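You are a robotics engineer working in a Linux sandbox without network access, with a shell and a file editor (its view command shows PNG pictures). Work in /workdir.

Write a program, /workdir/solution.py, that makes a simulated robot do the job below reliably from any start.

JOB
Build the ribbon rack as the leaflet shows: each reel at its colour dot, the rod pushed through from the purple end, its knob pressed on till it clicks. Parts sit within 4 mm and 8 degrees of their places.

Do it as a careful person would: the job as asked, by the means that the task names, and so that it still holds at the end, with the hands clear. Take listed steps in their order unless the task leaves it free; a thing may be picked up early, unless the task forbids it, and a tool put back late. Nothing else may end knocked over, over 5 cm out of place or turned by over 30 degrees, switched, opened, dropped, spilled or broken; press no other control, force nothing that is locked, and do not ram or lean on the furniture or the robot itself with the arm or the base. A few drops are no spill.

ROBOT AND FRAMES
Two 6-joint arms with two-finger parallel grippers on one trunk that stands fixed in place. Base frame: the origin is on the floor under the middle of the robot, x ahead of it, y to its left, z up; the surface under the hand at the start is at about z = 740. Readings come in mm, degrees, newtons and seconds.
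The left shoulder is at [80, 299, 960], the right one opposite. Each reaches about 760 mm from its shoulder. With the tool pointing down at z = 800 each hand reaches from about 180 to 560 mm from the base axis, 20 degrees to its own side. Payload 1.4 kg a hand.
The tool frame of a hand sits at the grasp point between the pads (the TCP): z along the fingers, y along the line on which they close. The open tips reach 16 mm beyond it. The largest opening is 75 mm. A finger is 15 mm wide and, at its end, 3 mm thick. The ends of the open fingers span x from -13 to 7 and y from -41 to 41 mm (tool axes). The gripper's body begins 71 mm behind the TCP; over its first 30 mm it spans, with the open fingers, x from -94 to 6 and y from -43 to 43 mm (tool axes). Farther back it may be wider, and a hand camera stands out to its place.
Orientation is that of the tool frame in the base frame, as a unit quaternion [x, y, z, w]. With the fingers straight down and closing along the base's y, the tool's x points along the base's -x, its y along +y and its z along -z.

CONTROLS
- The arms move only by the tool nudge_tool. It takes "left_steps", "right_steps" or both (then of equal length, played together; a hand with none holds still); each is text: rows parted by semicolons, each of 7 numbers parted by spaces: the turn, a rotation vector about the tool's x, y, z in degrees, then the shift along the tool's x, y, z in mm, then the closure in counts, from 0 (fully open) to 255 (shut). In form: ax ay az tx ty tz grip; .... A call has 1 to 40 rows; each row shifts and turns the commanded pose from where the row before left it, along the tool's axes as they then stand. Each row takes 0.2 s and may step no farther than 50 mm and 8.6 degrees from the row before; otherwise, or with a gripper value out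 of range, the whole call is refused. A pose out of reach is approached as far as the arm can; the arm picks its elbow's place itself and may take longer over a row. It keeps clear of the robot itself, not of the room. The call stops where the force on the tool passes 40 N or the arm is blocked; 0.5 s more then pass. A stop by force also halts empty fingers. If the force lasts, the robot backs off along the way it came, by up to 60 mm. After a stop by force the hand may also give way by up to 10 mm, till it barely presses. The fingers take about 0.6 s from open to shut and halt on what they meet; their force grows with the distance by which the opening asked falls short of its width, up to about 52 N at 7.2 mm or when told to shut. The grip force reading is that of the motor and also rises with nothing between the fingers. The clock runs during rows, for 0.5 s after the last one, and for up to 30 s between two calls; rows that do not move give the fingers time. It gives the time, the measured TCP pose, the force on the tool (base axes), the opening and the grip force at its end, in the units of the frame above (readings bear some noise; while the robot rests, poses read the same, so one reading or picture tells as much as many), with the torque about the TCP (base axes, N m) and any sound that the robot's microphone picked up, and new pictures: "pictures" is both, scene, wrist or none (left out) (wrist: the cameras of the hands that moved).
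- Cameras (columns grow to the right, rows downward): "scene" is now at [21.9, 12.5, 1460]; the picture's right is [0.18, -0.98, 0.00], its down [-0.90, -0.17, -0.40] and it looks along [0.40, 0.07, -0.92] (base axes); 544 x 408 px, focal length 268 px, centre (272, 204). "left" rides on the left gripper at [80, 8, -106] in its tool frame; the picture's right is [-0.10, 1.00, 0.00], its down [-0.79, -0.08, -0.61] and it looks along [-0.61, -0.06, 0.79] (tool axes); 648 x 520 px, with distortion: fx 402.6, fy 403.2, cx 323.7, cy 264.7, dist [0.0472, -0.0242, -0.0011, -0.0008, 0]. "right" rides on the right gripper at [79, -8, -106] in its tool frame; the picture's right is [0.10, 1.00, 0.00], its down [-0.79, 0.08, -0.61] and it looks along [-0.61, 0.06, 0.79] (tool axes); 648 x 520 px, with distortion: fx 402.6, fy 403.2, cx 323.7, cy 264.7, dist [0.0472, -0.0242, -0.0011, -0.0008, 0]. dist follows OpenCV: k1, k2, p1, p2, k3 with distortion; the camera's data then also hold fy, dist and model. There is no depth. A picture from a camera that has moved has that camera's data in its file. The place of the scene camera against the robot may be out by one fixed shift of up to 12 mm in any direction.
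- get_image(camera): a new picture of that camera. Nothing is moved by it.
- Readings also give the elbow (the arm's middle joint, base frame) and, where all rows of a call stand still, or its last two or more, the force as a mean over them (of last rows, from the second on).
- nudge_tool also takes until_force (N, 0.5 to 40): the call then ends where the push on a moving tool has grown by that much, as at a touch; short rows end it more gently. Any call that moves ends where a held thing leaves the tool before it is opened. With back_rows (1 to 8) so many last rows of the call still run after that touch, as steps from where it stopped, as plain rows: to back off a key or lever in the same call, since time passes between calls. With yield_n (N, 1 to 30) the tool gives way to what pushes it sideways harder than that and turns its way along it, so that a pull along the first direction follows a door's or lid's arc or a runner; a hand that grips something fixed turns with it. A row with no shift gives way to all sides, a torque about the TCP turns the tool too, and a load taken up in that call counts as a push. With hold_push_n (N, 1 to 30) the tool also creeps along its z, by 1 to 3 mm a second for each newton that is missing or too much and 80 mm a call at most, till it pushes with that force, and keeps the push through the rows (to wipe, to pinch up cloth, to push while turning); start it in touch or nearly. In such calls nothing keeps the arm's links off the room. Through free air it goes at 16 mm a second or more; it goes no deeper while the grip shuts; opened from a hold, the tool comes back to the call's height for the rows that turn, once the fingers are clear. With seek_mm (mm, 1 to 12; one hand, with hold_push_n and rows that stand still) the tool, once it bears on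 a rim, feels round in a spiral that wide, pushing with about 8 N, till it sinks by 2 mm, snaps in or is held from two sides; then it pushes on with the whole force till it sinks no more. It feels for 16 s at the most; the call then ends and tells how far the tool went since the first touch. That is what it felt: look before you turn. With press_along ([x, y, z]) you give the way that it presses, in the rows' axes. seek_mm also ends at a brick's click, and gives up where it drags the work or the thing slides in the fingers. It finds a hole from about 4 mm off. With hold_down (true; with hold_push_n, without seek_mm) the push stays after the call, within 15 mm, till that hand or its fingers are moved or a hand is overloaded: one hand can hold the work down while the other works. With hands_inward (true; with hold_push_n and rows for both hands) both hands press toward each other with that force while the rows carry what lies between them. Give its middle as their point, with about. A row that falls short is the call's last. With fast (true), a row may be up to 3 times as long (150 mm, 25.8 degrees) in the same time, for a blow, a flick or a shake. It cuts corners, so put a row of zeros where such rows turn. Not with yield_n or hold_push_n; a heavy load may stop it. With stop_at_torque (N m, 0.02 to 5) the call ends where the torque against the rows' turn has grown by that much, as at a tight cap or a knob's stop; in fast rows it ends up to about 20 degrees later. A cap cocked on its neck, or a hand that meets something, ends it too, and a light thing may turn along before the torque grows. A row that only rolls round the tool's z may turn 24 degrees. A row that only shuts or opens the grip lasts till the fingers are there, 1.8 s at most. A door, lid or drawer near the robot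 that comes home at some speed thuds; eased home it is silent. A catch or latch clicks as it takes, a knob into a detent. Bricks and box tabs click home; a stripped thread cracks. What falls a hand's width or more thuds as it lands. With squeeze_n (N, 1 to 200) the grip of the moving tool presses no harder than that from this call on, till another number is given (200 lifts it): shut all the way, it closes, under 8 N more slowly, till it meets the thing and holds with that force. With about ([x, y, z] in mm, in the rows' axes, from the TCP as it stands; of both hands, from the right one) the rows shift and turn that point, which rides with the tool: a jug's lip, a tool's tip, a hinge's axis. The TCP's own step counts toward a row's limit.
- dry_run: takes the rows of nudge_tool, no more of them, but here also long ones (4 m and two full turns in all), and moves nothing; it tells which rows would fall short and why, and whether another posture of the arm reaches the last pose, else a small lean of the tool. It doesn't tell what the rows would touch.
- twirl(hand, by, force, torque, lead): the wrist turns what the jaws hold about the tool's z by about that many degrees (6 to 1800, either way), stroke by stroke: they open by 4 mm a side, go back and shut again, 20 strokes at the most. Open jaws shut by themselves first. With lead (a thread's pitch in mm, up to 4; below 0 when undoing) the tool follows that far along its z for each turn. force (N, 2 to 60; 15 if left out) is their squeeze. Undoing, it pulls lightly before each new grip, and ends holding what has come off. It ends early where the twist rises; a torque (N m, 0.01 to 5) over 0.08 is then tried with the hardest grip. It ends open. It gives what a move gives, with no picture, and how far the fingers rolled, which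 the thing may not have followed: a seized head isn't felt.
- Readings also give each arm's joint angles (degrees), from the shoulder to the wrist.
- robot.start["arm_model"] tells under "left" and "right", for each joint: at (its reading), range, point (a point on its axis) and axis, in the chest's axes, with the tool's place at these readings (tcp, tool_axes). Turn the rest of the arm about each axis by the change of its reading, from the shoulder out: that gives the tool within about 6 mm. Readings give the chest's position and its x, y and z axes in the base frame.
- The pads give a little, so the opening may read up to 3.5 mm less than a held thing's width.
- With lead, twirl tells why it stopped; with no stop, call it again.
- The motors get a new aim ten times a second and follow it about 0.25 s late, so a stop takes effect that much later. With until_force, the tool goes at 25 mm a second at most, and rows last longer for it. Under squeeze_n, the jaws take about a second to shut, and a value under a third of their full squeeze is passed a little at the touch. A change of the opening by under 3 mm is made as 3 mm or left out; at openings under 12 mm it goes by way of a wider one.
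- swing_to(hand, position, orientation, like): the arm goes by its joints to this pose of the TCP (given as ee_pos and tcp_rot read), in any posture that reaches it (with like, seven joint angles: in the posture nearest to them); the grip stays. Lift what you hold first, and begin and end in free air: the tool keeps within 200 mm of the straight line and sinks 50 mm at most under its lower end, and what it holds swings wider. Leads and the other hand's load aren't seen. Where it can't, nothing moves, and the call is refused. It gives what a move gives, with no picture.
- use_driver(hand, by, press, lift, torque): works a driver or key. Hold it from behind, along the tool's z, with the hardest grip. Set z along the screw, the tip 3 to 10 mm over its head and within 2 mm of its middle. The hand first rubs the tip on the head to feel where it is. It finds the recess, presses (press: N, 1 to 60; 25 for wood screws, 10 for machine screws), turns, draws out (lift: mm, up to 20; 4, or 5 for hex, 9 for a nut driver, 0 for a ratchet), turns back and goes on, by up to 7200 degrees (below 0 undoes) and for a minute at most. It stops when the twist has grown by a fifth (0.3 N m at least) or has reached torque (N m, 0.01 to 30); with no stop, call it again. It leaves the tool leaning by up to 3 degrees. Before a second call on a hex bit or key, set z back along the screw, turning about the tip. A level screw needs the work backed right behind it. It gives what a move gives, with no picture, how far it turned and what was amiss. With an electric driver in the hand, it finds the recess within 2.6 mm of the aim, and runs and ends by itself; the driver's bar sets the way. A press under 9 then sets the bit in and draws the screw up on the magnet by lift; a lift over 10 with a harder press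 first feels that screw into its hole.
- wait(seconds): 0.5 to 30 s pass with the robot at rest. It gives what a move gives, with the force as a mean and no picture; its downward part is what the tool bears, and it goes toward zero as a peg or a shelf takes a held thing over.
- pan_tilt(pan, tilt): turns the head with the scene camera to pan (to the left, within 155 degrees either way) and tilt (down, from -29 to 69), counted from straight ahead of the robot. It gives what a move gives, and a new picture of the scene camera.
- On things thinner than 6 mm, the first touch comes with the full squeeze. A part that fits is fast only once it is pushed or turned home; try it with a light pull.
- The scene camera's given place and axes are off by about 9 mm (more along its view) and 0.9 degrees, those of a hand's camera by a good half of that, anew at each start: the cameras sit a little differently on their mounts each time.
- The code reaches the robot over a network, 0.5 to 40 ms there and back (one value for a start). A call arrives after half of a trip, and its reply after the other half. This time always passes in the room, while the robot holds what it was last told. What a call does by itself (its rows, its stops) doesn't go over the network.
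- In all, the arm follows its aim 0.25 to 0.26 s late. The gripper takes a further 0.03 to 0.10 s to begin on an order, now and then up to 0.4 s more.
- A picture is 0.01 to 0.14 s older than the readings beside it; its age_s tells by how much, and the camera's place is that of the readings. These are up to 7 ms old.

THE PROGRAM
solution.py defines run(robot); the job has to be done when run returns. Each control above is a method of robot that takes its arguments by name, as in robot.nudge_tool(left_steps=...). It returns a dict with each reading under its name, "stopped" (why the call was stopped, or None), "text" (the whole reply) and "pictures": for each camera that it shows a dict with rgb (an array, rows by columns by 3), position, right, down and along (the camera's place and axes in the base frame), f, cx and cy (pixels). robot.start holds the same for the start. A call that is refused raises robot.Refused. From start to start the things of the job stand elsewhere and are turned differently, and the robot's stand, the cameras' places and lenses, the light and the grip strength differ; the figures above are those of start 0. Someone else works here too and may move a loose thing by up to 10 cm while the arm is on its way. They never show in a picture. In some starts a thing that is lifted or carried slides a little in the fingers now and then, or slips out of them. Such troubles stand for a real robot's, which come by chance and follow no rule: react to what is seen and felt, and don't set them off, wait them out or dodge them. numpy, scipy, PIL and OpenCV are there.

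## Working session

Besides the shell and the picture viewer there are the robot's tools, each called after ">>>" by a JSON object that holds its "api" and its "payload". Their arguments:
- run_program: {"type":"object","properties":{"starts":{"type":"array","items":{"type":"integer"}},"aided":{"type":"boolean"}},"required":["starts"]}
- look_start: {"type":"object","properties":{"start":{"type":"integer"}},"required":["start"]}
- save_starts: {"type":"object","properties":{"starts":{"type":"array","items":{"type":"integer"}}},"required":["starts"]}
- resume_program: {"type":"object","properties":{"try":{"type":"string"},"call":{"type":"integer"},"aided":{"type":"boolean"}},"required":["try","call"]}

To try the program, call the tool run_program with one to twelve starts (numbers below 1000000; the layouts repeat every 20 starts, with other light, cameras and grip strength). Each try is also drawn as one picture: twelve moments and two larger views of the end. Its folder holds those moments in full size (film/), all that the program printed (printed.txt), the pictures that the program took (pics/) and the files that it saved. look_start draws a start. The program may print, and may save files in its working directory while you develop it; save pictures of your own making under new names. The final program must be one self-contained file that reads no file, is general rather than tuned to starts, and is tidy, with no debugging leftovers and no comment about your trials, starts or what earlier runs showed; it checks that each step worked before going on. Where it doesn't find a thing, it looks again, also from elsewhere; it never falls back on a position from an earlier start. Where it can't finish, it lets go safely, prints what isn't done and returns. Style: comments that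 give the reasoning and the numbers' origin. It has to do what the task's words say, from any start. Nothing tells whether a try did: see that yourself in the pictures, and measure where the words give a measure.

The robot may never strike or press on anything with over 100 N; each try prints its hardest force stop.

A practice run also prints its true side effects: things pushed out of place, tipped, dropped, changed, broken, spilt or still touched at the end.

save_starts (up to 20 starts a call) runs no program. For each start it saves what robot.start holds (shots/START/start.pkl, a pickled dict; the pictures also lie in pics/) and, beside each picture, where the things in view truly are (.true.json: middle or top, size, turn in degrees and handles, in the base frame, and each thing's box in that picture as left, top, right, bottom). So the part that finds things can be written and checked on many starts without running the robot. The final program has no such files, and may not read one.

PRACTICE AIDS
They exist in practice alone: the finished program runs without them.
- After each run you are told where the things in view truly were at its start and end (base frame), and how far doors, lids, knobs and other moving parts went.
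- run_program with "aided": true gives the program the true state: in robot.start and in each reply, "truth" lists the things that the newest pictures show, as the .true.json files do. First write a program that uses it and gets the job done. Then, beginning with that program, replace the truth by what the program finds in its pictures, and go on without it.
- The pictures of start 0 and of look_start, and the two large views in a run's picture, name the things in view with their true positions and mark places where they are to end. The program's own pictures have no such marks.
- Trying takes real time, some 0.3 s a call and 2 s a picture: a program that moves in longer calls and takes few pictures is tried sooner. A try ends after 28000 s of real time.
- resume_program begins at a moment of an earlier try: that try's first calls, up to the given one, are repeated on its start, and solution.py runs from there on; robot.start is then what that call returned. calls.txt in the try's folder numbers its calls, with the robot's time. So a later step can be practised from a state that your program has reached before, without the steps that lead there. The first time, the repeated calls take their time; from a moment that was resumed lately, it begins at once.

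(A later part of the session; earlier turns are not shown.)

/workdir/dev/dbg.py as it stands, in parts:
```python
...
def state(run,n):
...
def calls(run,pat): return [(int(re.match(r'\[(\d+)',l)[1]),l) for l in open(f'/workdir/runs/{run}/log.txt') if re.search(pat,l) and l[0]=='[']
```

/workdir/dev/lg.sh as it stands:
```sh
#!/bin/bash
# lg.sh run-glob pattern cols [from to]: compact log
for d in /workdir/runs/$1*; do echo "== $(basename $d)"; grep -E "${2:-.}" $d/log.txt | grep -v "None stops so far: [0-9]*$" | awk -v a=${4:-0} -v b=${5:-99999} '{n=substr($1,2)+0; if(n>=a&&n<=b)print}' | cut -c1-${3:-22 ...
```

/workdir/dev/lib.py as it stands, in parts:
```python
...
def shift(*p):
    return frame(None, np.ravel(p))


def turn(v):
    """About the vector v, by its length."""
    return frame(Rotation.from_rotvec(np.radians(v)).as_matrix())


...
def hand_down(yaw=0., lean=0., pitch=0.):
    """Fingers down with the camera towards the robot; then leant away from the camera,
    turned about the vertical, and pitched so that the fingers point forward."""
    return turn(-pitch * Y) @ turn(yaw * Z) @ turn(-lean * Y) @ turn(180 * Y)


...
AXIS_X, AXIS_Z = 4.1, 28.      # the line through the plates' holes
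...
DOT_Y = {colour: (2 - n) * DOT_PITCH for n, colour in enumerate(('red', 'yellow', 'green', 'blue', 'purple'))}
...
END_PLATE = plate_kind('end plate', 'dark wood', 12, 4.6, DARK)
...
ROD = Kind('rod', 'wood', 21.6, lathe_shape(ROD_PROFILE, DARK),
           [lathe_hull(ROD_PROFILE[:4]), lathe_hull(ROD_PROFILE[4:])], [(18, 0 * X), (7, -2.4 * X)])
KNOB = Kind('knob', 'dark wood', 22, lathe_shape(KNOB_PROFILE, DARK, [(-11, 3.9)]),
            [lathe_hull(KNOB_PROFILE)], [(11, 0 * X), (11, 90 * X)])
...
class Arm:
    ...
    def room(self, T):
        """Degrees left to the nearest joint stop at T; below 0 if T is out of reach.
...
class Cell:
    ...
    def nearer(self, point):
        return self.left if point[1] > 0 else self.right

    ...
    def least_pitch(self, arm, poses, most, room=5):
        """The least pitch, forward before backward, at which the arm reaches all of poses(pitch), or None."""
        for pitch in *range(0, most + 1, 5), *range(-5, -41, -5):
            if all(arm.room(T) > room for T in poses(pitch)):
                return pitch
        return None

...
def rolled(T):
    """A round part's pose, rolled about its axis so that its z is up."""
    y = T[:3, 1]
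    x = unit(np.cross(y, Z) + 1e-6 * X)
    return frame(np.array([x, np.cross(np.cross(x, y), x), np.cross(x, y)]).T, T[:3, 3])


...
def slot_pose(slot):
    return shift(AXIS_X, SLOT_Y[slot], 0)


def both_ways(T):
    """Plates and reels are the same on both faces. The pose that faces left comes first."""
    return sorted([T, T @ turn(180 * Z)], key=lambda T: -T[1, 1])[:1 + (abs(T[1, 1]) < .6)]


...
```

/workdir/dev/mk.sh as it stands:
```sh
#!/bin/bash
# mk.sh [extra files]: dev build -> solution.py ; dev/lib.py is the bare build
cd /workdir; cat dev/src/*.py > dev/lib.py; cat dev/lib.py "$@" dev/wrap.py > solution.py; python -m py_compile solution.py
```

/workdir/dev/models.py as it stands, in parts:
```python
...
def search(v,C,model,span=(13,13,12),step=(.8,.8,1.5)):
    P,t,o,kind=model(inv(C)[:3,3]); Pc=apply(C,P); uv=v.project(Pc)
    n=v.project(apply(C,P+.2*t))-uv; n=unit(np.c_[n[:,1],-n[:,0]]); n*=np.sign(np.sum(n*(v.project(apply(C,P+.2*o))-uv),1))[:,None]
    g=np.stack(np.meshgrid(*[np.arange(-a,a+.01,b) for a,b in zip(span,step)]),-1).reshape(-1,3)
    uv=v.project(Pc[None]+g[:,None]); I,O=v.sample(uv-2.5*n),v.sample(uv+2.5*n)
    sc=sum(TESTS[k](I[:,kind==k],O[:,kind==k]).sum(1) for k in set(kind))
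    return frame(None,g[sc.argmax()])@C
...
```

```bash
cd /workdir; dev/py <<'P'
for s in 302,311,303,300,306:
    run=f'030_start{s}'
    ks=calls(run,'found')
    for off in 0,6:
      out=[]
      for n,l in ks:
        j=state(run,n)
        name=re.search(r'found (.*?) \[',l)[1]; kind=KN[name]
        if kind in (ROD,KNOB): continue
        v=[float(x) for x in re.search(r'\[([-\d\. ]+)\]\s*$',l)[1].split()]
        T=j.base@shift(*v[:3])@turn(np.array(v[3:]))
        for a in j.arms: a.offsets=a.offsets.copy(); a.offsets[3]=off
        arm=j.nearer(T[:3,3])
        T=both_ways(T)[0]
        if kind.round:
            grasp=shift(0,0,29)@hand_down()
            f=lambda T: j.least_pitch(arm, lambda pitch: [shift(0, 0, up) @ T @ turn(-pitch * Y) @ grasp for up in (0, 62)], 45)
            col=name.split()[0]
            out.append((name[:3],arm.side[0],f(rolled(T)),f(j.base @ shift(AXIS_X, DOT_Y[col], 27))))
        else:
            g=lambda pitch: shift(0, 0, 32) @ hand_down(pitch=pitch)
            r=[j.least_pitch(arm, lambda pitch: [shift(0, 0, up) @ TT for up in (0, 72) for TT in (T @ g(pitch), j.base @ slot_pose(sl) @ g(pitch - 4))], 45) for sl in ((0,5) if kind is END_PLATE else (1,2,3,4))]
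            out.append((name[:3],arm.side[0],r))
      print(s,off,out)
P
```

```text
302 0 [('end', 'r', [None, 30]), ('end', 'r', [None, 30]), ('div', 'r', [None, None, 40, 35]), ('div', 'r', [None, None, 40, 35]), ('div', 'r', [None, None, 40, 35]), ('div', 'r', [None, None, 40, 35]), ('pur', 'l', 0, 20), ('blu', 'l', 10, 20), ('gre', 'l', 0, 15), ('yel', 'l', 10, 10), ('red', 'l', 0, 10)]
302 6 [('end', 'r', [None, 30]), ('end', 'r', [None, 30]), ('div', 'r', [None, None, 45, 35]), ('div', 'r', [None, None, 45, 40]), ('div', 'r', [None, None, 45, 40]), ('div', 'r', [None, None, 45, 40]), ('pur', 'l', 0, 20), ('blu', 'l', 10, 20), ('gre', 'l', 0, 15), ('yel', 'l', 10, 15), ('red', 'l', 0, 10)]
311 0 [('end', 'r', [None, 20]), ('end', 'r', [None, 20]), ('div', 'r', [40, 35, 30, 25]), ('div', 'r', [40, 35, 30, 25]), ('div', 'r', [40, 35, 30, 25]), ('div', 'r', [40, 35, 30, 25]), ('pur', 'l', 0, 25), ('blu', 'l', 5, 20), ('gre', 'l', 0, 15), ('yel', 'l', 5, 10), ('red', 'l', 0, 10)]
311 6 [('end', 'r', [None, 20]), ('end', 'r', [None, 20]), ('div', 'r', [45, 35, 30, 25]), ('div', 'r', [45, 35, 30, 25]), ('div', 'r', [45, 35, 30, 25]), ('div', 'r', [40, 35, 30, 25]), ('pur', 'l', 0, 25), ('blu', 'l', 5, 20), ('gre', 'l', 0, 15), ('yel', 'l', 10, 15), ('red', 'l', 0, 10)]
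303 0 [('end', 'r', [40, 10]), ('end', 'r', [40, 10]), ('div', 'r', [30, 25, 15, 10]), ('div', 'r', [30, 25, 15, 10]), ('div', 'r', [30, 25, 15, 10]), ('div', 'r', [30, 25, 15, 10]), ('pur', 'l', 0, 10), ('blu', 'l', 0, 5), ('gre', 'l', 0, 5), ('yel', 'l', 0, 0), ('red', 'l', 0, 0)]
303 6 [('end', 'r', [40, 10]), ('end', 'r', [40, 10]), ('div', 'r', [35, 25, 20, 15]), ('div', 'r', [35, 25, 20, 15]), ('div', 'r', [30, 25, 20, 15]), ('div', 'r', [30, 25, 20, 15]), ('pur', 'l', 0, 15), ('blu', 'l', 0, 10), ('gre', 'l', 0, 10), ('yel', 'l', 0, 5), ('red', 'l', 0, 5)]
300 0 [('end', 'r', [None, -5]), ('end', 'r', [10, 0]), ('div', 'r', [None, -5, -5, -5]), ('div', 'r', [None, -5, -5, -5]), ('div', 'r', [0, 0, 0, 0]), ('div', 'r', [0, 0, 0, 0]), ('pur', 'l', 0, 0), ('blu', 'l', 0, 0), ('gre', 'l', 0, 0), ('yel', 'l', 0, 0), ('red', 'l', 0, 0)]
300 6 [('end', 'r', [None, None]), ('end', 'r', [15, 0]), ('div', 'r', [None, None, None, None]), ('div', 'r', [None, None, None, None]), ('div', 'r', [5, 0, 0, 0]), ('div', 'r', [5, 0, 0, 0]), ('pur', 'l', 0, 0), ('blu', 'l', 0, 0), ('gre', 'l', 0, 0), ('yel', 'l', 0, 0), ('red', 'l', 0, 0)]
306 0 [('end', 'r', [None, 0]), ('end', 'r', [30, 0]), ('div', 'r', [None, None, 0, 0]), ('div', 'r', [None, None, 0, 0]), ('div', 'r', [15, 5, 0, 0]), ('div', 'r', [15, 5, 0, 0]), ('pur', 'l', 0, 0), ('blu', 'l', 0, 0), ('gre', 'l', 0, 0), ('yel', 'l', 0, 0), ('red', 'l', 0, 0)]
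306 6 [('end', 'r', [None, -5]), ('end', 'r', [30, 0]), ('div', 'r', [None, None, None, None]), ('div', 'r', [None, None, None, None]), ('div', 'r', [20, 10, 5, 0]), ('div', 'r', [20, 10, 5, 0]), ('pur', 'l', -5, 0), ('blu', 'l', 0, 0), ('gre', 'l', 0, 0), ('yel', 'l', 0, 0), ('red', 'l', -5, 0)]
```

```bash
cd /workdir; dev/py <<'P'
for s in 300,306:
    run=f'030_start{s}'
    ks=calls(run,'found (end|div)')
    for n,l in ks[:4]:
        j=state(run,n)
        name=re.search(r'found (.*?) \[',l)[1]; kind=KN[name]
        v=[float(x) for x in re.search(r'\[([-\d\. ]+)\]\s*$',l)[1].split()]
        T=j.base@shift(*v[:3])@turn(np.array(v[3:]))
        arm=j.right
        print(s,name,T[:3,3].round(),'own offset',arm.offsets.round(1))
        for off in -6,-3,0,3,6:
            arm.offsets=arm.offsets.copy(); arm.offsets[3]=off
            T=both_ways(T)[0]
            g=lambda pitch: shift(0, 0, 32) @ hand_down(pitch=pitch)
            print('   ',off,[(p,[round(arm.room(shift(0,0,up)@T@g(p))) for up in (0,72)]) for p in (5,0,-5,-10,-15,-20,-25)])
print(j.right.limits)
P
```

```text
300 end plate [ 224. -223.  764.] own offset [-1.1 -0.6 -0.6  1.4 -0.6 -0.2]
    -6 [(5, [27, 36]), (0, [31, 32]), (-5, [35, 29]), (-10, [39, 26]), (-15, [40, 22]), (-20, [36, 19]), (-25, [31, 16])]
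    -3 [(5, [-90, 36]), (0, [31, 35]), (-5, [35, 32]), (-10, [39, 29]), (-15, [43, 25]), (-20, [39, 22]), (-25, [34, 19])]
    0 [(5, [-90, 36]), (0, [-90, 38]), (-5, [35, 35]), (-10, [39, 32]), (-15, [43, 28]), (-20, [42, 25]), (-25, [37, 22])]
    3 [(5, [-90, 36]), (0, [-90, 34]), (-5, [-90, 31]), (-10, [39, 27]), (-15, [41, 24]), (-20, [37, 21]), (-25, [33, 17])]
    6 [(5, [-90, 33]), (0, [-90, 29]), (-5, [-90, 26]), (-10, [-90, 23]), (-15, [-90, 19]), (-20, [33, 16]), (-25, [28, 13])]
300 end plate [ 323. -276.  764.] own offset [-1.1 -0.6 -0.6  1.4 -0.6 -0.2]
    -6 [(5, [47, 36]), (0, [47, 31]), (-5, [41, 26]), (-10, [35, 20]), (-15, [29, 15]), (-20, [24, 10]), (-25, [18, 5])]
    -3 [(5, [47, 39]), (0, [50, 34]), (-5, [44, 29]), (-10, [38, 23]), (-15, [32, 18]), (-20, [27, 13]), (-25, [21, 8])]
    0 [(5, [47, 42]), (0, [52, 37]), (-5, [47, 32]), (-10, [41, 26]), (-15, [35, 21]), (-20, [30, 16]), (-25, [24, 11])]
    3 [(5, [47, 38]), (0, [49, 32]), (-5, [43, 27]), (-10, [37, 22]), (-15, [31, 17]), (-20, [25, 12]), (-25, [19, 7])]
    6 [(5, [47, 33]), (0, [44, 28]), (-5, [38, 23]), (-10, [32, 17]), (-15, [26, 12]), (-20, [21, 7]), (-25, [15, 2])]
300 divider [ 224. -273.  764.] own offset [-1.1 -0.6 -0.6  1.4 -0.6 -0.2]
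    -6 [(5, [24, -90]), (0, [28, -90]), (-5, [32, -90]), (-10, [37, 25]), (-15, [40, 22]), (-20, [36, 19]), (-25, [31, 15])]
    -3 [(5, [-90, -90]), (0, [28, -90]), (-5, [32, -90]), (-10, [37, 28]), (-15, [41, 25]), (-20, [39, 22]), (-25, [34, 18])]
    0 [(5, [-90, -90]), (0, [-90, -90]), (-5, [32, 35]), (-10, [37, 31]), (-15, [41, 28]), (-20, [42, 25]), (-25, [37, 21])]
    3 [(5, [-90, -90]), (0, [-90, 33]), (-5, [-90, 30]), (-10, [37, 27]), (-15, [41, 24]), (-20, [37, 20]), (-25, [33, 17])]
    6 [(5, [-90, 32]), (0, [-90, 29]), (-5, [-90, 26]), (-10, [-90, 22]), (-15, [-90, 19]), (-20, [33, 16]), (-25, [28, 12])]
300 divider [ 226. -172.  764.] own offset [-1.1 -0.6 -0.6  1.4 -0.6 -0.2]
    -6 [(5, [33, 36]), (0, [36, 33]), (-5, [40, 29]), (-10, [43, 26]), (-15, [39, 22]), (-20, [34, 19]), (-25, [30, 15])]
    -3 [(5, [-90, 39]), (0, [36, 36]), (-5, [40, 32]), (-10, [44, 29]), (-15, [42, 25]), (-20, [37, 22]), (-25, [33, 18])]
    0 [(5, [-90, 41]), (0, [-90, 39]), (-5, [40, 35]), (-10, [44, 32]), (-15, [45, 28]), (-20, [40, 25]), (-25, [36, 21])]
    3 [(5, [-90, 37]), (0, [-90, 34]), (-5, [-90, 31]), (-10, [44, 27]), (-15, [40, 24]), (-20, [36, 20]), (-25, [31, 17])]
    6 [(5, [-90, 33]), (0, [-90, 30]), (-5, [-90, 26]), (-10, [-90, 23]), (-15, [36, 19]), (-20, [31, 16]), (-25, [27, 12])]
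306 end plate [ 240. -171.  764.] own offset [-0.5 -0.4 -1.1 -1.7  0.3 -2.6]
    -6 [(5, [35, 36]), (0, [39, 33]), (-5, [43, 29]), (-10, [42, 25]), (-15, [37, 21]), (-20, [33, 17]), (-25, [28, 14])]
    -3 [(5, [35, 39]), (0, [39, 36]), (-5, [43, 32]), (-10, [45, 28]), (-15, [40, 24]), (-20, [36, 20]), (-25, [31, 17])]
    0 [(5, [-90, 42]), (0, [39, 39]), (-5, [43, 35]), (-10, [47, 31]), (-15, [43, 27]), (-20, [39, 23]), (-25, [34, 20])]
    3 [(5, [-90, 38]), (0, [39, 34]), (-5, [43, 30]), (-10, [43, 27]), (-15, [39, 23]), (-20, [34, 19]), (-25, [29, 15])]
    6 [(5, [-90, 33]), (0, [-90, 30]), (-5, [43, 26]), (-10, [39, 22]), (-15, [34, 18]), (-20, [30, 14]), (-25, [25, 11])]
306 end plate [ 339. -225.  764.] own offset [-0.5 -0.4 -1.1 -1.7  0.3 -2.6]
    -6 [(5, [52, 35]), (0, [45, 30]), (-5, [39, 25]), (-10, [33, 19]), (-15, [27, 14]), (-20, [21, 8]), (-25, [15, 3])]
    -3 [(5, [52, 38]), (0, [48, 33]), (-5, [42, 28]), (-10, [36, 22]), (-15, [30, 17]), (-20, [24, 11]), (-25, [18, 6])]
    0 [(5, [52, 41]), (0, [51, 36]), (-5, [45, 31]), (-10, [39, 25]), (-15, [33, 20]), (-20, [27, 14]), (-25, [21, 9])]
    3 [(5, [52, 37]), (0, [47, 31]), (-5, [41, 26]), (-10, [35, 21]), (-15, [29, 15]), (-20, [23, 10]), (-25, [17, 4])]
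    6 [(5, [49, 32]), (0, [42, 27]), (-5, [36, 22]), (-10, [30, 16]), (-15, [24, 11]), (-20, [18, 5]), (-25, [12, 0])]
306 divider [ 241. -120.  764.] own offset [-0.5 -0.4 -1.1 -1.7  0.3 -2.6]
    -6 [(5, [42, 36]), (0, [46, 32]), (-5, [45, 28]), (-10, [40, 25]), (-15, [36, 21]), (-20, [31, 17]), (-25, [27, 13])]
    -3 [(5, [42, 39]), (0, [46, 35]), (-5, [48, 31]), (-10, [43, 28]), (-15, [39, 24]), (-20, [34, 20]), (-25, [30, 16])]
    0 [(5, [-90, 42]), (0, [46, 38]), (-5, [50, 34]), (-10, [46, 31]), (-15, [42, 27]), (-20, [37, 23]), (-25, [33, 19])]
    3 [(5, [-90, 37]), (0, [46, 34]), (-5, [46, 30]), (-10, [42, 26]), (-15, [37, 22]), (-20, [33, 18]), (-25, [28, 14])]
    6 [(5, [-90, 33]), (0, [-90, 29]), (-5, [42, 25]), (-10, [37, 22]), (-15, [33, 18]), (-20, [28, 14]), (-25, [24, 10])]
306 divider [ 240. -223.  764.] own offset [-0.5 -0.4 -1.1 -1.7  0.3 -2.6]
    -6 [(5, [29, 36]), (0, [34, 33]), (-5, [38, 29]), (-10, [42, 25]), (-15, [38, 22]), (-20, [34, 18]), (-25, [29, 14])]
    -3 [(5, [29, 38]), (0, [34, 36]), (-5, [38, 32]), (-10, [42, 28]), (-15, [41, 25]), (-20, [37, 21]), (-25, [32, 17])]
    0 [(5, [-90, 38]), (0, [34, 39]), (-5, [38, 35]), (-10, [42, 31]), (-15, [44, 28]), (-20, [40, 24]), (-25, [35, 20])]
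    3 [(5, [-90, 38]), (0, [-90, 34]), (-5, [38, 31]), (-10, [42, 27]), (-15, [40, 23]), (-20, [35, 19]), (-25, [31, 16])]
    6 [(5, [-90, 33]), (0, [-90, 30]), (-5, [-90, 26]), (-10, [40, 22]), (-15, [35, 19]), (-20, [31, 15]), (-25, [26, 11])]
[[-148.  173.]
 [ -88.  118.]
 [   2.  175.]
 [ -88.   88.]
 [   2.  178.]
 [-118.  118.]]
```

>>> {"api": "run_program", "payload": {"starts": [323,325,331]}}

```text
start 323: the program ran to its end; ended at 1273 s after 1009 calls; force stops 0; side effects: none; picture: runs/033_start323/film.png
truly, at the start (base frame, mm): rack divider middle [378.0, -170.0, 777.0], turned -90.0 degrees; end plate middle [378.0, -220.0, 777.0], turned -90.0 degrees; rack divider middle [378.0, -270.0, 777.0], turned -90.0 degrees; rack divider middle [478.0, -170.0, 777.0], turned -90.0 degrees; rack divider middle [478.0, -220.0, 777.0], turned -90.0 degrees; end plate middle [478.0, -270.0, 777.0], turned -90.0 degrees; ribbon reel middle [388.0, 265.0, 776.0], turned 179.0 degrees; ribbon reel middle [493.0, 265.0, 776.0], turned 178.0 degrees; ribbon reel middle [388.0, 315.0, 776.0], turned 179.0 degrees; ribbon reel middle [493.0, 315.0, 776.0], turned 178.0 degrees; ribbon reel middle [388.0, 215.0, 776.0], turned 178.0 degrees; rack rod middle [593.0, 7.0, 766.0], turned 0.0 degrees; end knob middle [593.0, 193.0, 759.0], turned -93.0 degrees; rack base middle [459.0, 35.0, 761.0], turned -90.0 degrees; ribbon project board middle [473.0, 20.0, 753.0], turned -90.0 degrees
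truly, at the end (base frame, mm): rack divider middle [463.0, 82.0, 780.0], turned -90.0 degrees; end plate middle [463.0, 116.0, 780.0], turned -90.0 degrees; rack divider middle [463.0, 20.0, 780.0], turned -90.0 degrees; rack divider middle [463.0, 51.0, 780.0], turned -90.0 degrees; rack divider middle [463.0, -11.0, 780.0], turned -90.0 degrees; end plate middle [463.0, -45.0, 780.0], turned -90.0 degrees; ribbon reel middle [463.0, 98.0, 794.0], turned 180.0 degrees; ribbon reel middle [463.0, 66.0, 794.0], turned 0.0 degrees; ribbon reel middle [462.0, 34.0, 794.0], turned 0.0 degrees; ribbon reel middle [462.0, 4.0, 794.0], turned 0.0 degrees; ribbon reel middle [462.0, -25.0, 794.0], turned 0.0 degrees; rack rod middle [463.0, 31.0, 793.0], turned 0.0 degrees; end knob middle [463.0, 135.0, 793.0], turned 180.0 degrees; rack base middle [458.0, 35.0, 761.0], turned -90.0 degrees
The rack is built.

start 325: the program ran to its end; ended at 1044 s after 851 calls; force stops 0; side effects: none; picture: runs/033_start325/film.png
truly, at the start (base frame, mm): rack divider middle [328.0, -120.0, 777.0], turned -90.0 degrees; end plate middle [328.0, -170.0, 777.0], turned -90.0 degrees; rack divider middle [328.0, -220.0, 777.0], turned -90.0 degrees; rack divider middle [428.0, -120.0, 777.0], turned -90.0 degrees; rack divider middle [428.0, -170.0, 777.0], turned -90.0 degrees; end plate middle [428.0, -220.0, 777.0], turned -90.0 degrees; ribbon reel middle [338.0, 315.0, 776.0], turned 179.0 degrees; ribbon reel middle [443.0, 315.0, 776.0], turned 178.0 degrees; ribbon reel middle [338.0, 365.0, 776.0], turned 179.0 degrees; ribbon reel middle [443.0, 365.0, 776.0], turned 178.0 degrees; ribbon reel middle [338.0, 265.0, 776.0], turned 178.0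 degrees; rack rod middle [543.0, 57.0, 766.0], turned 0.0 degrees; end knob middle [543.0, 243.0, 759.0], turned -93.0 degrees; rack base middle [409.0, 85.0, 761.0], turned -90.0 degrees; ribbon project board middle [423.0, 70.0, 753.0], turned -90.0 degrees
truly, at the end (base frame, mm): rack divider middle [413.0, 107.0, 780.0], turned -89.0 degrees; end plate middle [412.0, 172.0, 780.0], turned -89.0 degrees; rack divider middle [413.0, 138.0, 780.0], turned -89.0 degrees; rack divider middle [413.0, 45.0, 780.0], turned -89.0 degrees; rack divider middle [413.0, 75.0, 780.0], turned -89.0 degrees; end plate middle [414.0, 10.0, 780.0], turned -90.0 degrees; ribbon reel middle [412.0, 152.0, 794.0], turned -179.0 degrees; ribbon reel middle [413.0, 121.0, 794.0], turned -179.0 degrees; ribbon reel middle [413.0, 89.0, 794.0], turned -179.0 degrees; ribbon reel middle [413.0, 59.0, 794.0], turned -179.0 degrees; ribbon reel middle [414.0, 31.0, 794.0], turned -179.0 degrees; rack rod middle [413.0, 85.0, 793.0], turned 0.0 degrees; end knob middle [412.0, 189.0, 794.0], turned -179.0 degrees; rack base middle [409.0, 91.0, 761.0], turned -89.0 degrees; ribbon project board middle [423.0, 70.0, 753.0], turned -90.0 degrees
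The rack is built.

start 331: the program ran to its end; ended at 1048 s after 860 calls; force stops 0; side effects: none; picture: runs/033_start331/film.png
truly, at the start (base frame, mm): rack divider middle [428.0, -170.0, 777.0], turned -90.0 degrees; end plate middle [428.0, -220.0, 777.0], turned -90.0 degrees; rack divider middle [428.0, -270.0, 777.0], turned -90.0 degrees; rack divider middle [528.0, -170.0, 777.0], turned -90.0 degrees; rack divider middle [528.0, -220.0, 777.0], turned -90.0 degrees; end plate middle [528.0, -270.0, 777.0], turned -90.0 degrees; ribbon reel middle [438.0, 265.0, 776.0], turned 179.0 degrees; ribbon reel middle [543.0, 265.0, 776.0], turned 178.0 degrees; ribbon reel middle [438.0, 315.0, 776.0], turned 179.0 degrees; ribbon reel middle [543.0, 315.0, 776.0], turned 178.0 degrees; ribbon reel middle [438.0, 215.0, 776.0], turned 178.0 degrees; rack rod middle [643.0, 7.0, 766.0], turned 0.0 degrees; end knob middle [643.0, 193.0, 759.0], turned -93.0 degrees
truly, at the end (base frame, mm): rack divider middle [513.0, 82.0, 780.0], turned -90.0 degrees; end plate middle [513.0, 116.0, 780.0], turned -90.0 degrees; rack divider middle [513.0, 51.0, 780.0], turned -90.0 degrees; rack divider middle [512.0, 20.0, 780.0], turned -90.0 degrees; rack divider middle [512.0, -11.0, 780.0], turned -90.0 degrees; end plate middle [512.0, -45.0, 780.0], turned -90.0 degrees; ribbon reel middle [513.0, 98.0, 794.0], turned 0.0 degrees; ribbon reel middle [512.0, 65.0, 794.0], turned 0.0 degrees; ribbon reel middle [512.0, 34.0, 794.0], turned 0.0 degrees; ribbon reel middle [512.0, 4.0, 794.0], turned 0.0 degrees; ribbon reel middle [512.0, -25.0, 794.0], turned 0.0 degrees; rack rod middle [512.0, 29.0, 793.0], turned 0.0 degrees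; end knob middle [513.0, 133.0, 793.0], turned 0.0 degrees
The rack is built.
```

```bash
cd /workdir; ls runs/033_start323; dev/lg.sh "033*" "TROUBLE|Traceback|>>|stub|press 1[2-9]|left " 150 | head -120
```

```text
calls.txt
film
film.png
joints.pkl
log.txt
pics
printed.txt
solution.py
states.pkl
views.pkl
== 033_start323
[101] left end plate [0.53 0.43 0.71 0.15 0.04 0.41] 64 0.73
[145] left end plate [0.03 0.24 1.15 0.24 0.04 -0.41] 88 0.77
[216] left end plate [0.32 0.31 0.57 0.11 0.03 0.13] 67 0.77
[261] left divider [0.27 -0.28 1.02 -0.72 0.04 0.56] 58 0.76
[307] left divider [0.52 0.28 0.86 -0.14 0.03 -0.15] 55 0.72
[329] >> nudge_tool stopped in row 6 (right hand): the held thing left the tool; the commanded pose is now the measured one stopped in row 6 (right 
[329] TROUBLE stopped in row 6 (right hand): the held thing left the tool; the commanded pose is now the measured one
[361] >> nudge_tool stopped in row 5 (right hand): the held thing left the tool; the commanded pose is now the measured one stopped in row 5 (right 
[361] TROUBLE stopped in row 5 (right hand): the held thing left the tool; the commanded pose is now the measured one
[483] left divider [0.25 -0.21 0.67 -0.39 0.01 -0.02] 65 0.83
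[566] left divider [0.5 0.17 0.84 -0.02 0.03 -0.26] 58 0.74
[625] left divider [0.45 -0.22 0.55 -0.63 0.01 0.22] 61 0.8
[682] left purple reel [-0.14 -0.05 0.03 0.29 -0. -0.02] 74 0.79
[722] left blue reel [0.31 -0.84 -0.22 0.78 -0. -1.3] 55 0.71
[756] left green reel [0.56 -0.51 -0.58 0.51 -0. -0.98] 57 0.71
[805] left yellow reel [1.11 -0.31 -0.66 0.15 -0. -1.31] 61 0.76
[840] left red reel [0.49 0.51 -0.02 -0.12 -0. 1.09] 83 0.73
[843] left red reel [0.33 0.08 -0.03 -0.1 -0. -0.28] 65 0.71
[843] left yellow reel [0.5 -0.15 -0.24 -0.18 -0. -0.02] 62 0.67
[843] left green reel [0.27 -0.3 0.43 0.18 -0. 0.06] 62 0.7
[843] left blue reel [0.21 0.02 0.53 0.15 0. -0.13] 67 0.74
[843] left purple reel [0.11 -0.19 0.75 -0.09 -0. 0.06] 66 0.75
[924] stub [0.65 -4.28 -0.02 -0. 0. 0.] 13 0.7222222222222222
[927] stub [1. 0.01 0.02 0. -0. -0.] 11 0.6111111111111112
[987] press 12 -9.9 [0.1 11.6 -0.4] [1.51 -7.12 1.6 -0.3 -0.16 0.03] [-2. -14.6 0.9] [-0.81 6.36 1.85 0.43 0.21 0.07]
[988] press 14 -11.7 [-0.4 13.6 0.] [1.86 -8.06 1.65 -0.39 -0.17 0.21] [-2.4 -16.6 1.7] [-1.12 7.21 2.03 0.27 0.21 0.]
[990] >> nudge_tool None heard: snap
[990] press 16 -14.4 [0.3 15.6 -0.4] [1.89 -9.84 1.44 -0.35 -0.24 0.11] [-2.7 -17.9 2.6] [-0.85 8.14 2.03 0.31 0.26 0.01]
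[1003] left knob [0.3 -0.11 0.21 -0.01 -0. -0.] 6 0.14
[1007] left knob [0.12 -0.15 0. -0.09 0. -0.03] 40 0.8
== 033_start325
[109] left end plate [-0.09 -0.14 0.93 0.1 0.08 0.09] 73 0.82
[161] left end plate [0.22 -0.56 0.5 -0.26 0.05 -0.55] 75 0.76
[242] left end plate [-0.14 -0.19 1.09 0.11 0.1 0.07] 67 0.83
[293] left divider [0.48 -0.32 0.33 -0.38 0.01 0.26] 53 0.65
[340] left divider [-0.07 0.02 -0.04 0.17 -0. -0.15] 57 0.73
[388] left divider [0.59 0.4 1.07 0.12 0.03 0.91] 91 0.88
[439] left divider [0.16 -0.23 0.32 -0.35 0.01 0.35] 60 0.75
[485] left divider [0.57 0.41 0.98 0.18 0.05 0.98] 91 0.88
[525] left purple reel [0.71 0.36 -0.32 -0. 0. -0.1] 75 0.85
[567] left blue reel [0.69 0.31 -0.13 -0.11 0. -0.12] 61 0.74
[612] left green reel [0.77 0.67 -0.38 -0.22 -0. 1.24] 60 0.64
[646] left yellow reel [0.92 0.71 -0.65 0.37 0. 0.35] 74 0.65
[681] left red reel [0.85 0.39 -0.6 -0.12 0. -0.1] 72 0.9
[684] left red reel [0.45 -0.33 0.02 -0.17 -0. 0.25] 73 0.76
[684] left yellow reel [0.36 -0.32 0.11 0.11 0. -0.06] 60 0.65
[684] left green reel [0.36 -0.08 0.43 0.09 -0. 0.02] 65 0.71
[684] left blue reel [0.38 0.04 0.48 0.08 -0. -0.11] 52 0.59
[684] left purple reel [0.67 0.54 -0.02 -0.01 0. -0.17] 63 0.7
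[766] stub [1.08 -3.06 0. 0. 0. -0.] 5 0.2777777777777778
[769] stub [3.08 -3.03 0.01 0. 0. -0.] 7 0.3888888888888889
[773] stub [2.19 -2.44 -0.01 -0. 0. 0.] 14 0.7777777777777778
[831] press 12 -10.4 [0. 13. 0.] [-0.2 -7.43 0.31 -0.42 -0.05 0.09] [-1.7 -13.8 1.5] [-1.32 7.45 2.07 0.25 0.29 0.17]
[832] >> nudge_tool None heard: snap
[832] press 14 -12.9 [-0.9 14.5 1.7] [-0.05 -9.06 0.52 -0.48 -0.09 0.04] [-1.8 -16.7 1.5] [-1.07 8.27 2.19 0.37 0.23 0.26]
[845] left knob [-0.55 0.13 -0.23 0.01 0. -0.05] 3 0.07
[849] left knob [0.14 -1.91 0.12 -0.06 0. -0.05] 39 0.78
== 033_start331
[104] left end plate [-0.25 -0.07 1.3 0.03 0.04 0.34] 62 0.78
[147] left end plate [-0.37 0. 1.4 0.08 0.03 -0.31] 65 0.81
[219] left end plate [-0.02 -0.18 1.24 0.01 0.05 0.19] 64 0.81
[269] left divider [0.63 0.1 0.88 -0.15 0.03 1.03] 80 0.78
[317] left divider [-0.02 -0.15 0.05 -0.64 -0. -0.48] 86 0.83
[363] left divider [0.47 0.09 0.59 -0.36 0.02 0.57] 82 0.8
[403] left divider [-0. 0.23 -0.22 -0.01 -0. -0.09] 60 0.73
[454] left divider [0.73 0.33 0.71 0.27 0.03 0.35] 71 0.88
[499] left divider [0.6 0.28 1.04 0.24 0.03 0.53] 92 0.89
[543] left purple reel [0.51 -0.52 0.11 0.02 0. -0.13] 67 0.86
[581] left blue reel [0.09 -0.19 0.25 -0.07 -0. -0.13] 58 0.74
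[628] left green reel [0.12 -0.83 0.05 0. -0. -0.14] 68 0.87
[668] left yellow reel [0.88 0.31 -0.16 -0.02 0. -0.1] 73 0.94
[703] left red reel [0.31 0.59 -0.08 -0.37 -0. 0.6] 54 0.69
[706] left red reel [0.38 -0.21 -0.21 -0.24 -0. 0.09] 71 0.76
[706] left yellow reel [0.4 -0.46 -0.18 0.12 -0. -0.03] 64 0.7
[706] left green reel [0.33 -0.05 0.09 -0.02 0. 0.01] 73 0.81
[706] left blue reel [0.27 -0.19 0.3 0.08 0. -0.08] 55 0.62
[706] left purple reel [0.13 -0.32 0.51 -0.05 0. -0.06] 65 0.72
[789] stub [1.3 -2.83 -0.04 -0. -0. 0.] 13 0.7222222222222222
[840] press 12 -13.6 [0.4 12.4 0.2] [0.83 -9.92 0.24 -0.93 -0.05 0.07] [-1.8 -12.4 -0.4] [-1.93 7.88 2.05 0.05 0.54 0.16]
[841] >> nudge_tool None heard: snap
[841] press 14 -16.1 [-0.3 14.4 -0.2] [0.36 -10.61 0.24 -0.94 0.05 0.09] [-1.4 -14.7 0.6] [-2.16 9.64 2.2 0.11 0.52 0.08]
[854] left knob [-0.62 0.51 -0.8 0.01 -0. -0.06] 9 0.21
[858] left knob [-0.11 -1.97 -0.05 -0.11 0. 0.03] 37 0.74
```

```bash
cd /workdir; cp -r dev/src dev/src_ctx11a; python dev/final.py; cat dev/src/1_geo.py | head -60
```

```text
unused globals set()
attrs never read set()
2405 lines False
"""Builds the ribbon rack in the leaflet's order: end plates, dividers, reels, rod, knob.

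The arms' readings are out by millimetres and degrees, while a plate has 0.4 mm to spare on either
side of its slot. So the work is done by the hand cameras, with the rack's base as the reference:

- The outlines of known shapes are fitted to the pictures. That gives each camera's place on its
  hand (from the fingers), each arm's joint offsets (from the base) and the pose of every part.
- Before each fine move the base is looked at again from where the hand then is, so that what is
  left of the arm's error drops out.
- The arms are steered in joint space, where friction and backlash can be made up for.
- Every step is checked by eye, by the fingers' opening or by ear. After a trouble the hands get
  clear, look anew and try again. A part that has fallen is taken as it lies, and then handed over
  or set down so that it can be had in the usual grasp.
"""
import collections
import contextlib
import copy
import functools
import re

import cv2
import numpy as np
from scipy.optimize import least_squares
from scipy.spatial import ConvexHull
from scipy.spatial.transform import Rotation

X, Y, Z = np.eye(3)


# ---------------------------------------------------------------- geometry
# Poses are 4 x 4 matrices; lengths are in mm and angles in degrees.

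def frame(R=None, p=(0, 0, 0)):
    T = np.eye(4)
    if R is not None:
        T[:3, :3] = R
    T[:3, 3] = p
    return T


def shift(*p):
    return frame(None, np.ravel(p))


def turn(v):
    """About the vector v, by its length."""
    return frame(Rotation.from_rotvec(np.radians(v)).as_matrix())


def twist(x):
    """The pose for three shifts and three turns; six() is the way back."""
    return shift(x[:3]) @ turn(x[3:])


def inv(T):
    return frame(T[:3, :3].T, -T[:3, :3].T @ T[:3, 3])


def apply(T, P):
    return np.asarray(P, float) @ T[:3, :3].T + T[:3, 3]
```

View /workdir/runs/033_start323/film.png

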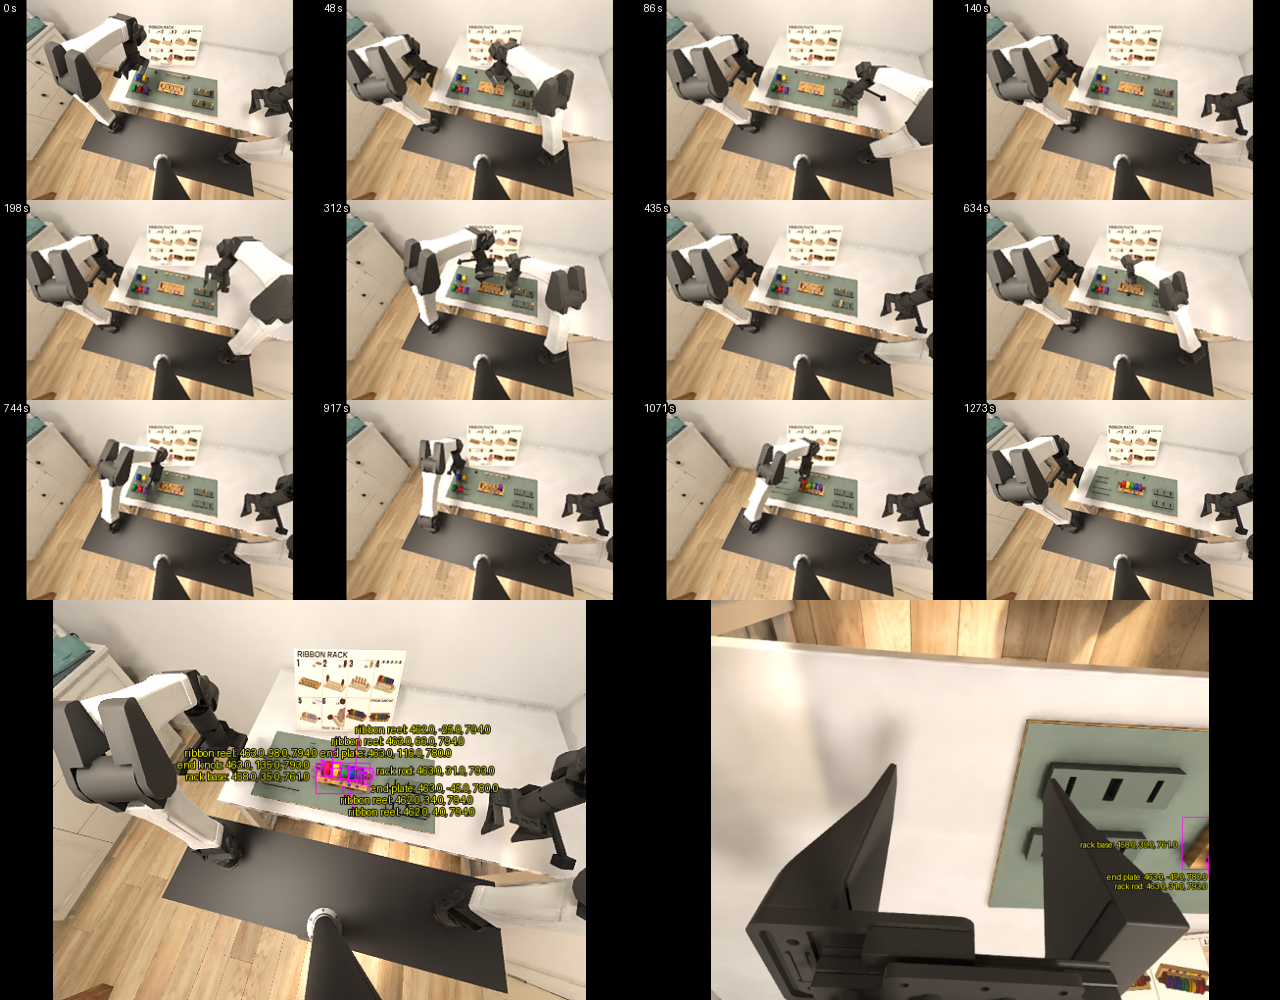

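```bash
cd /workdir; dev/mk.sh
```

```text
(no output)
```

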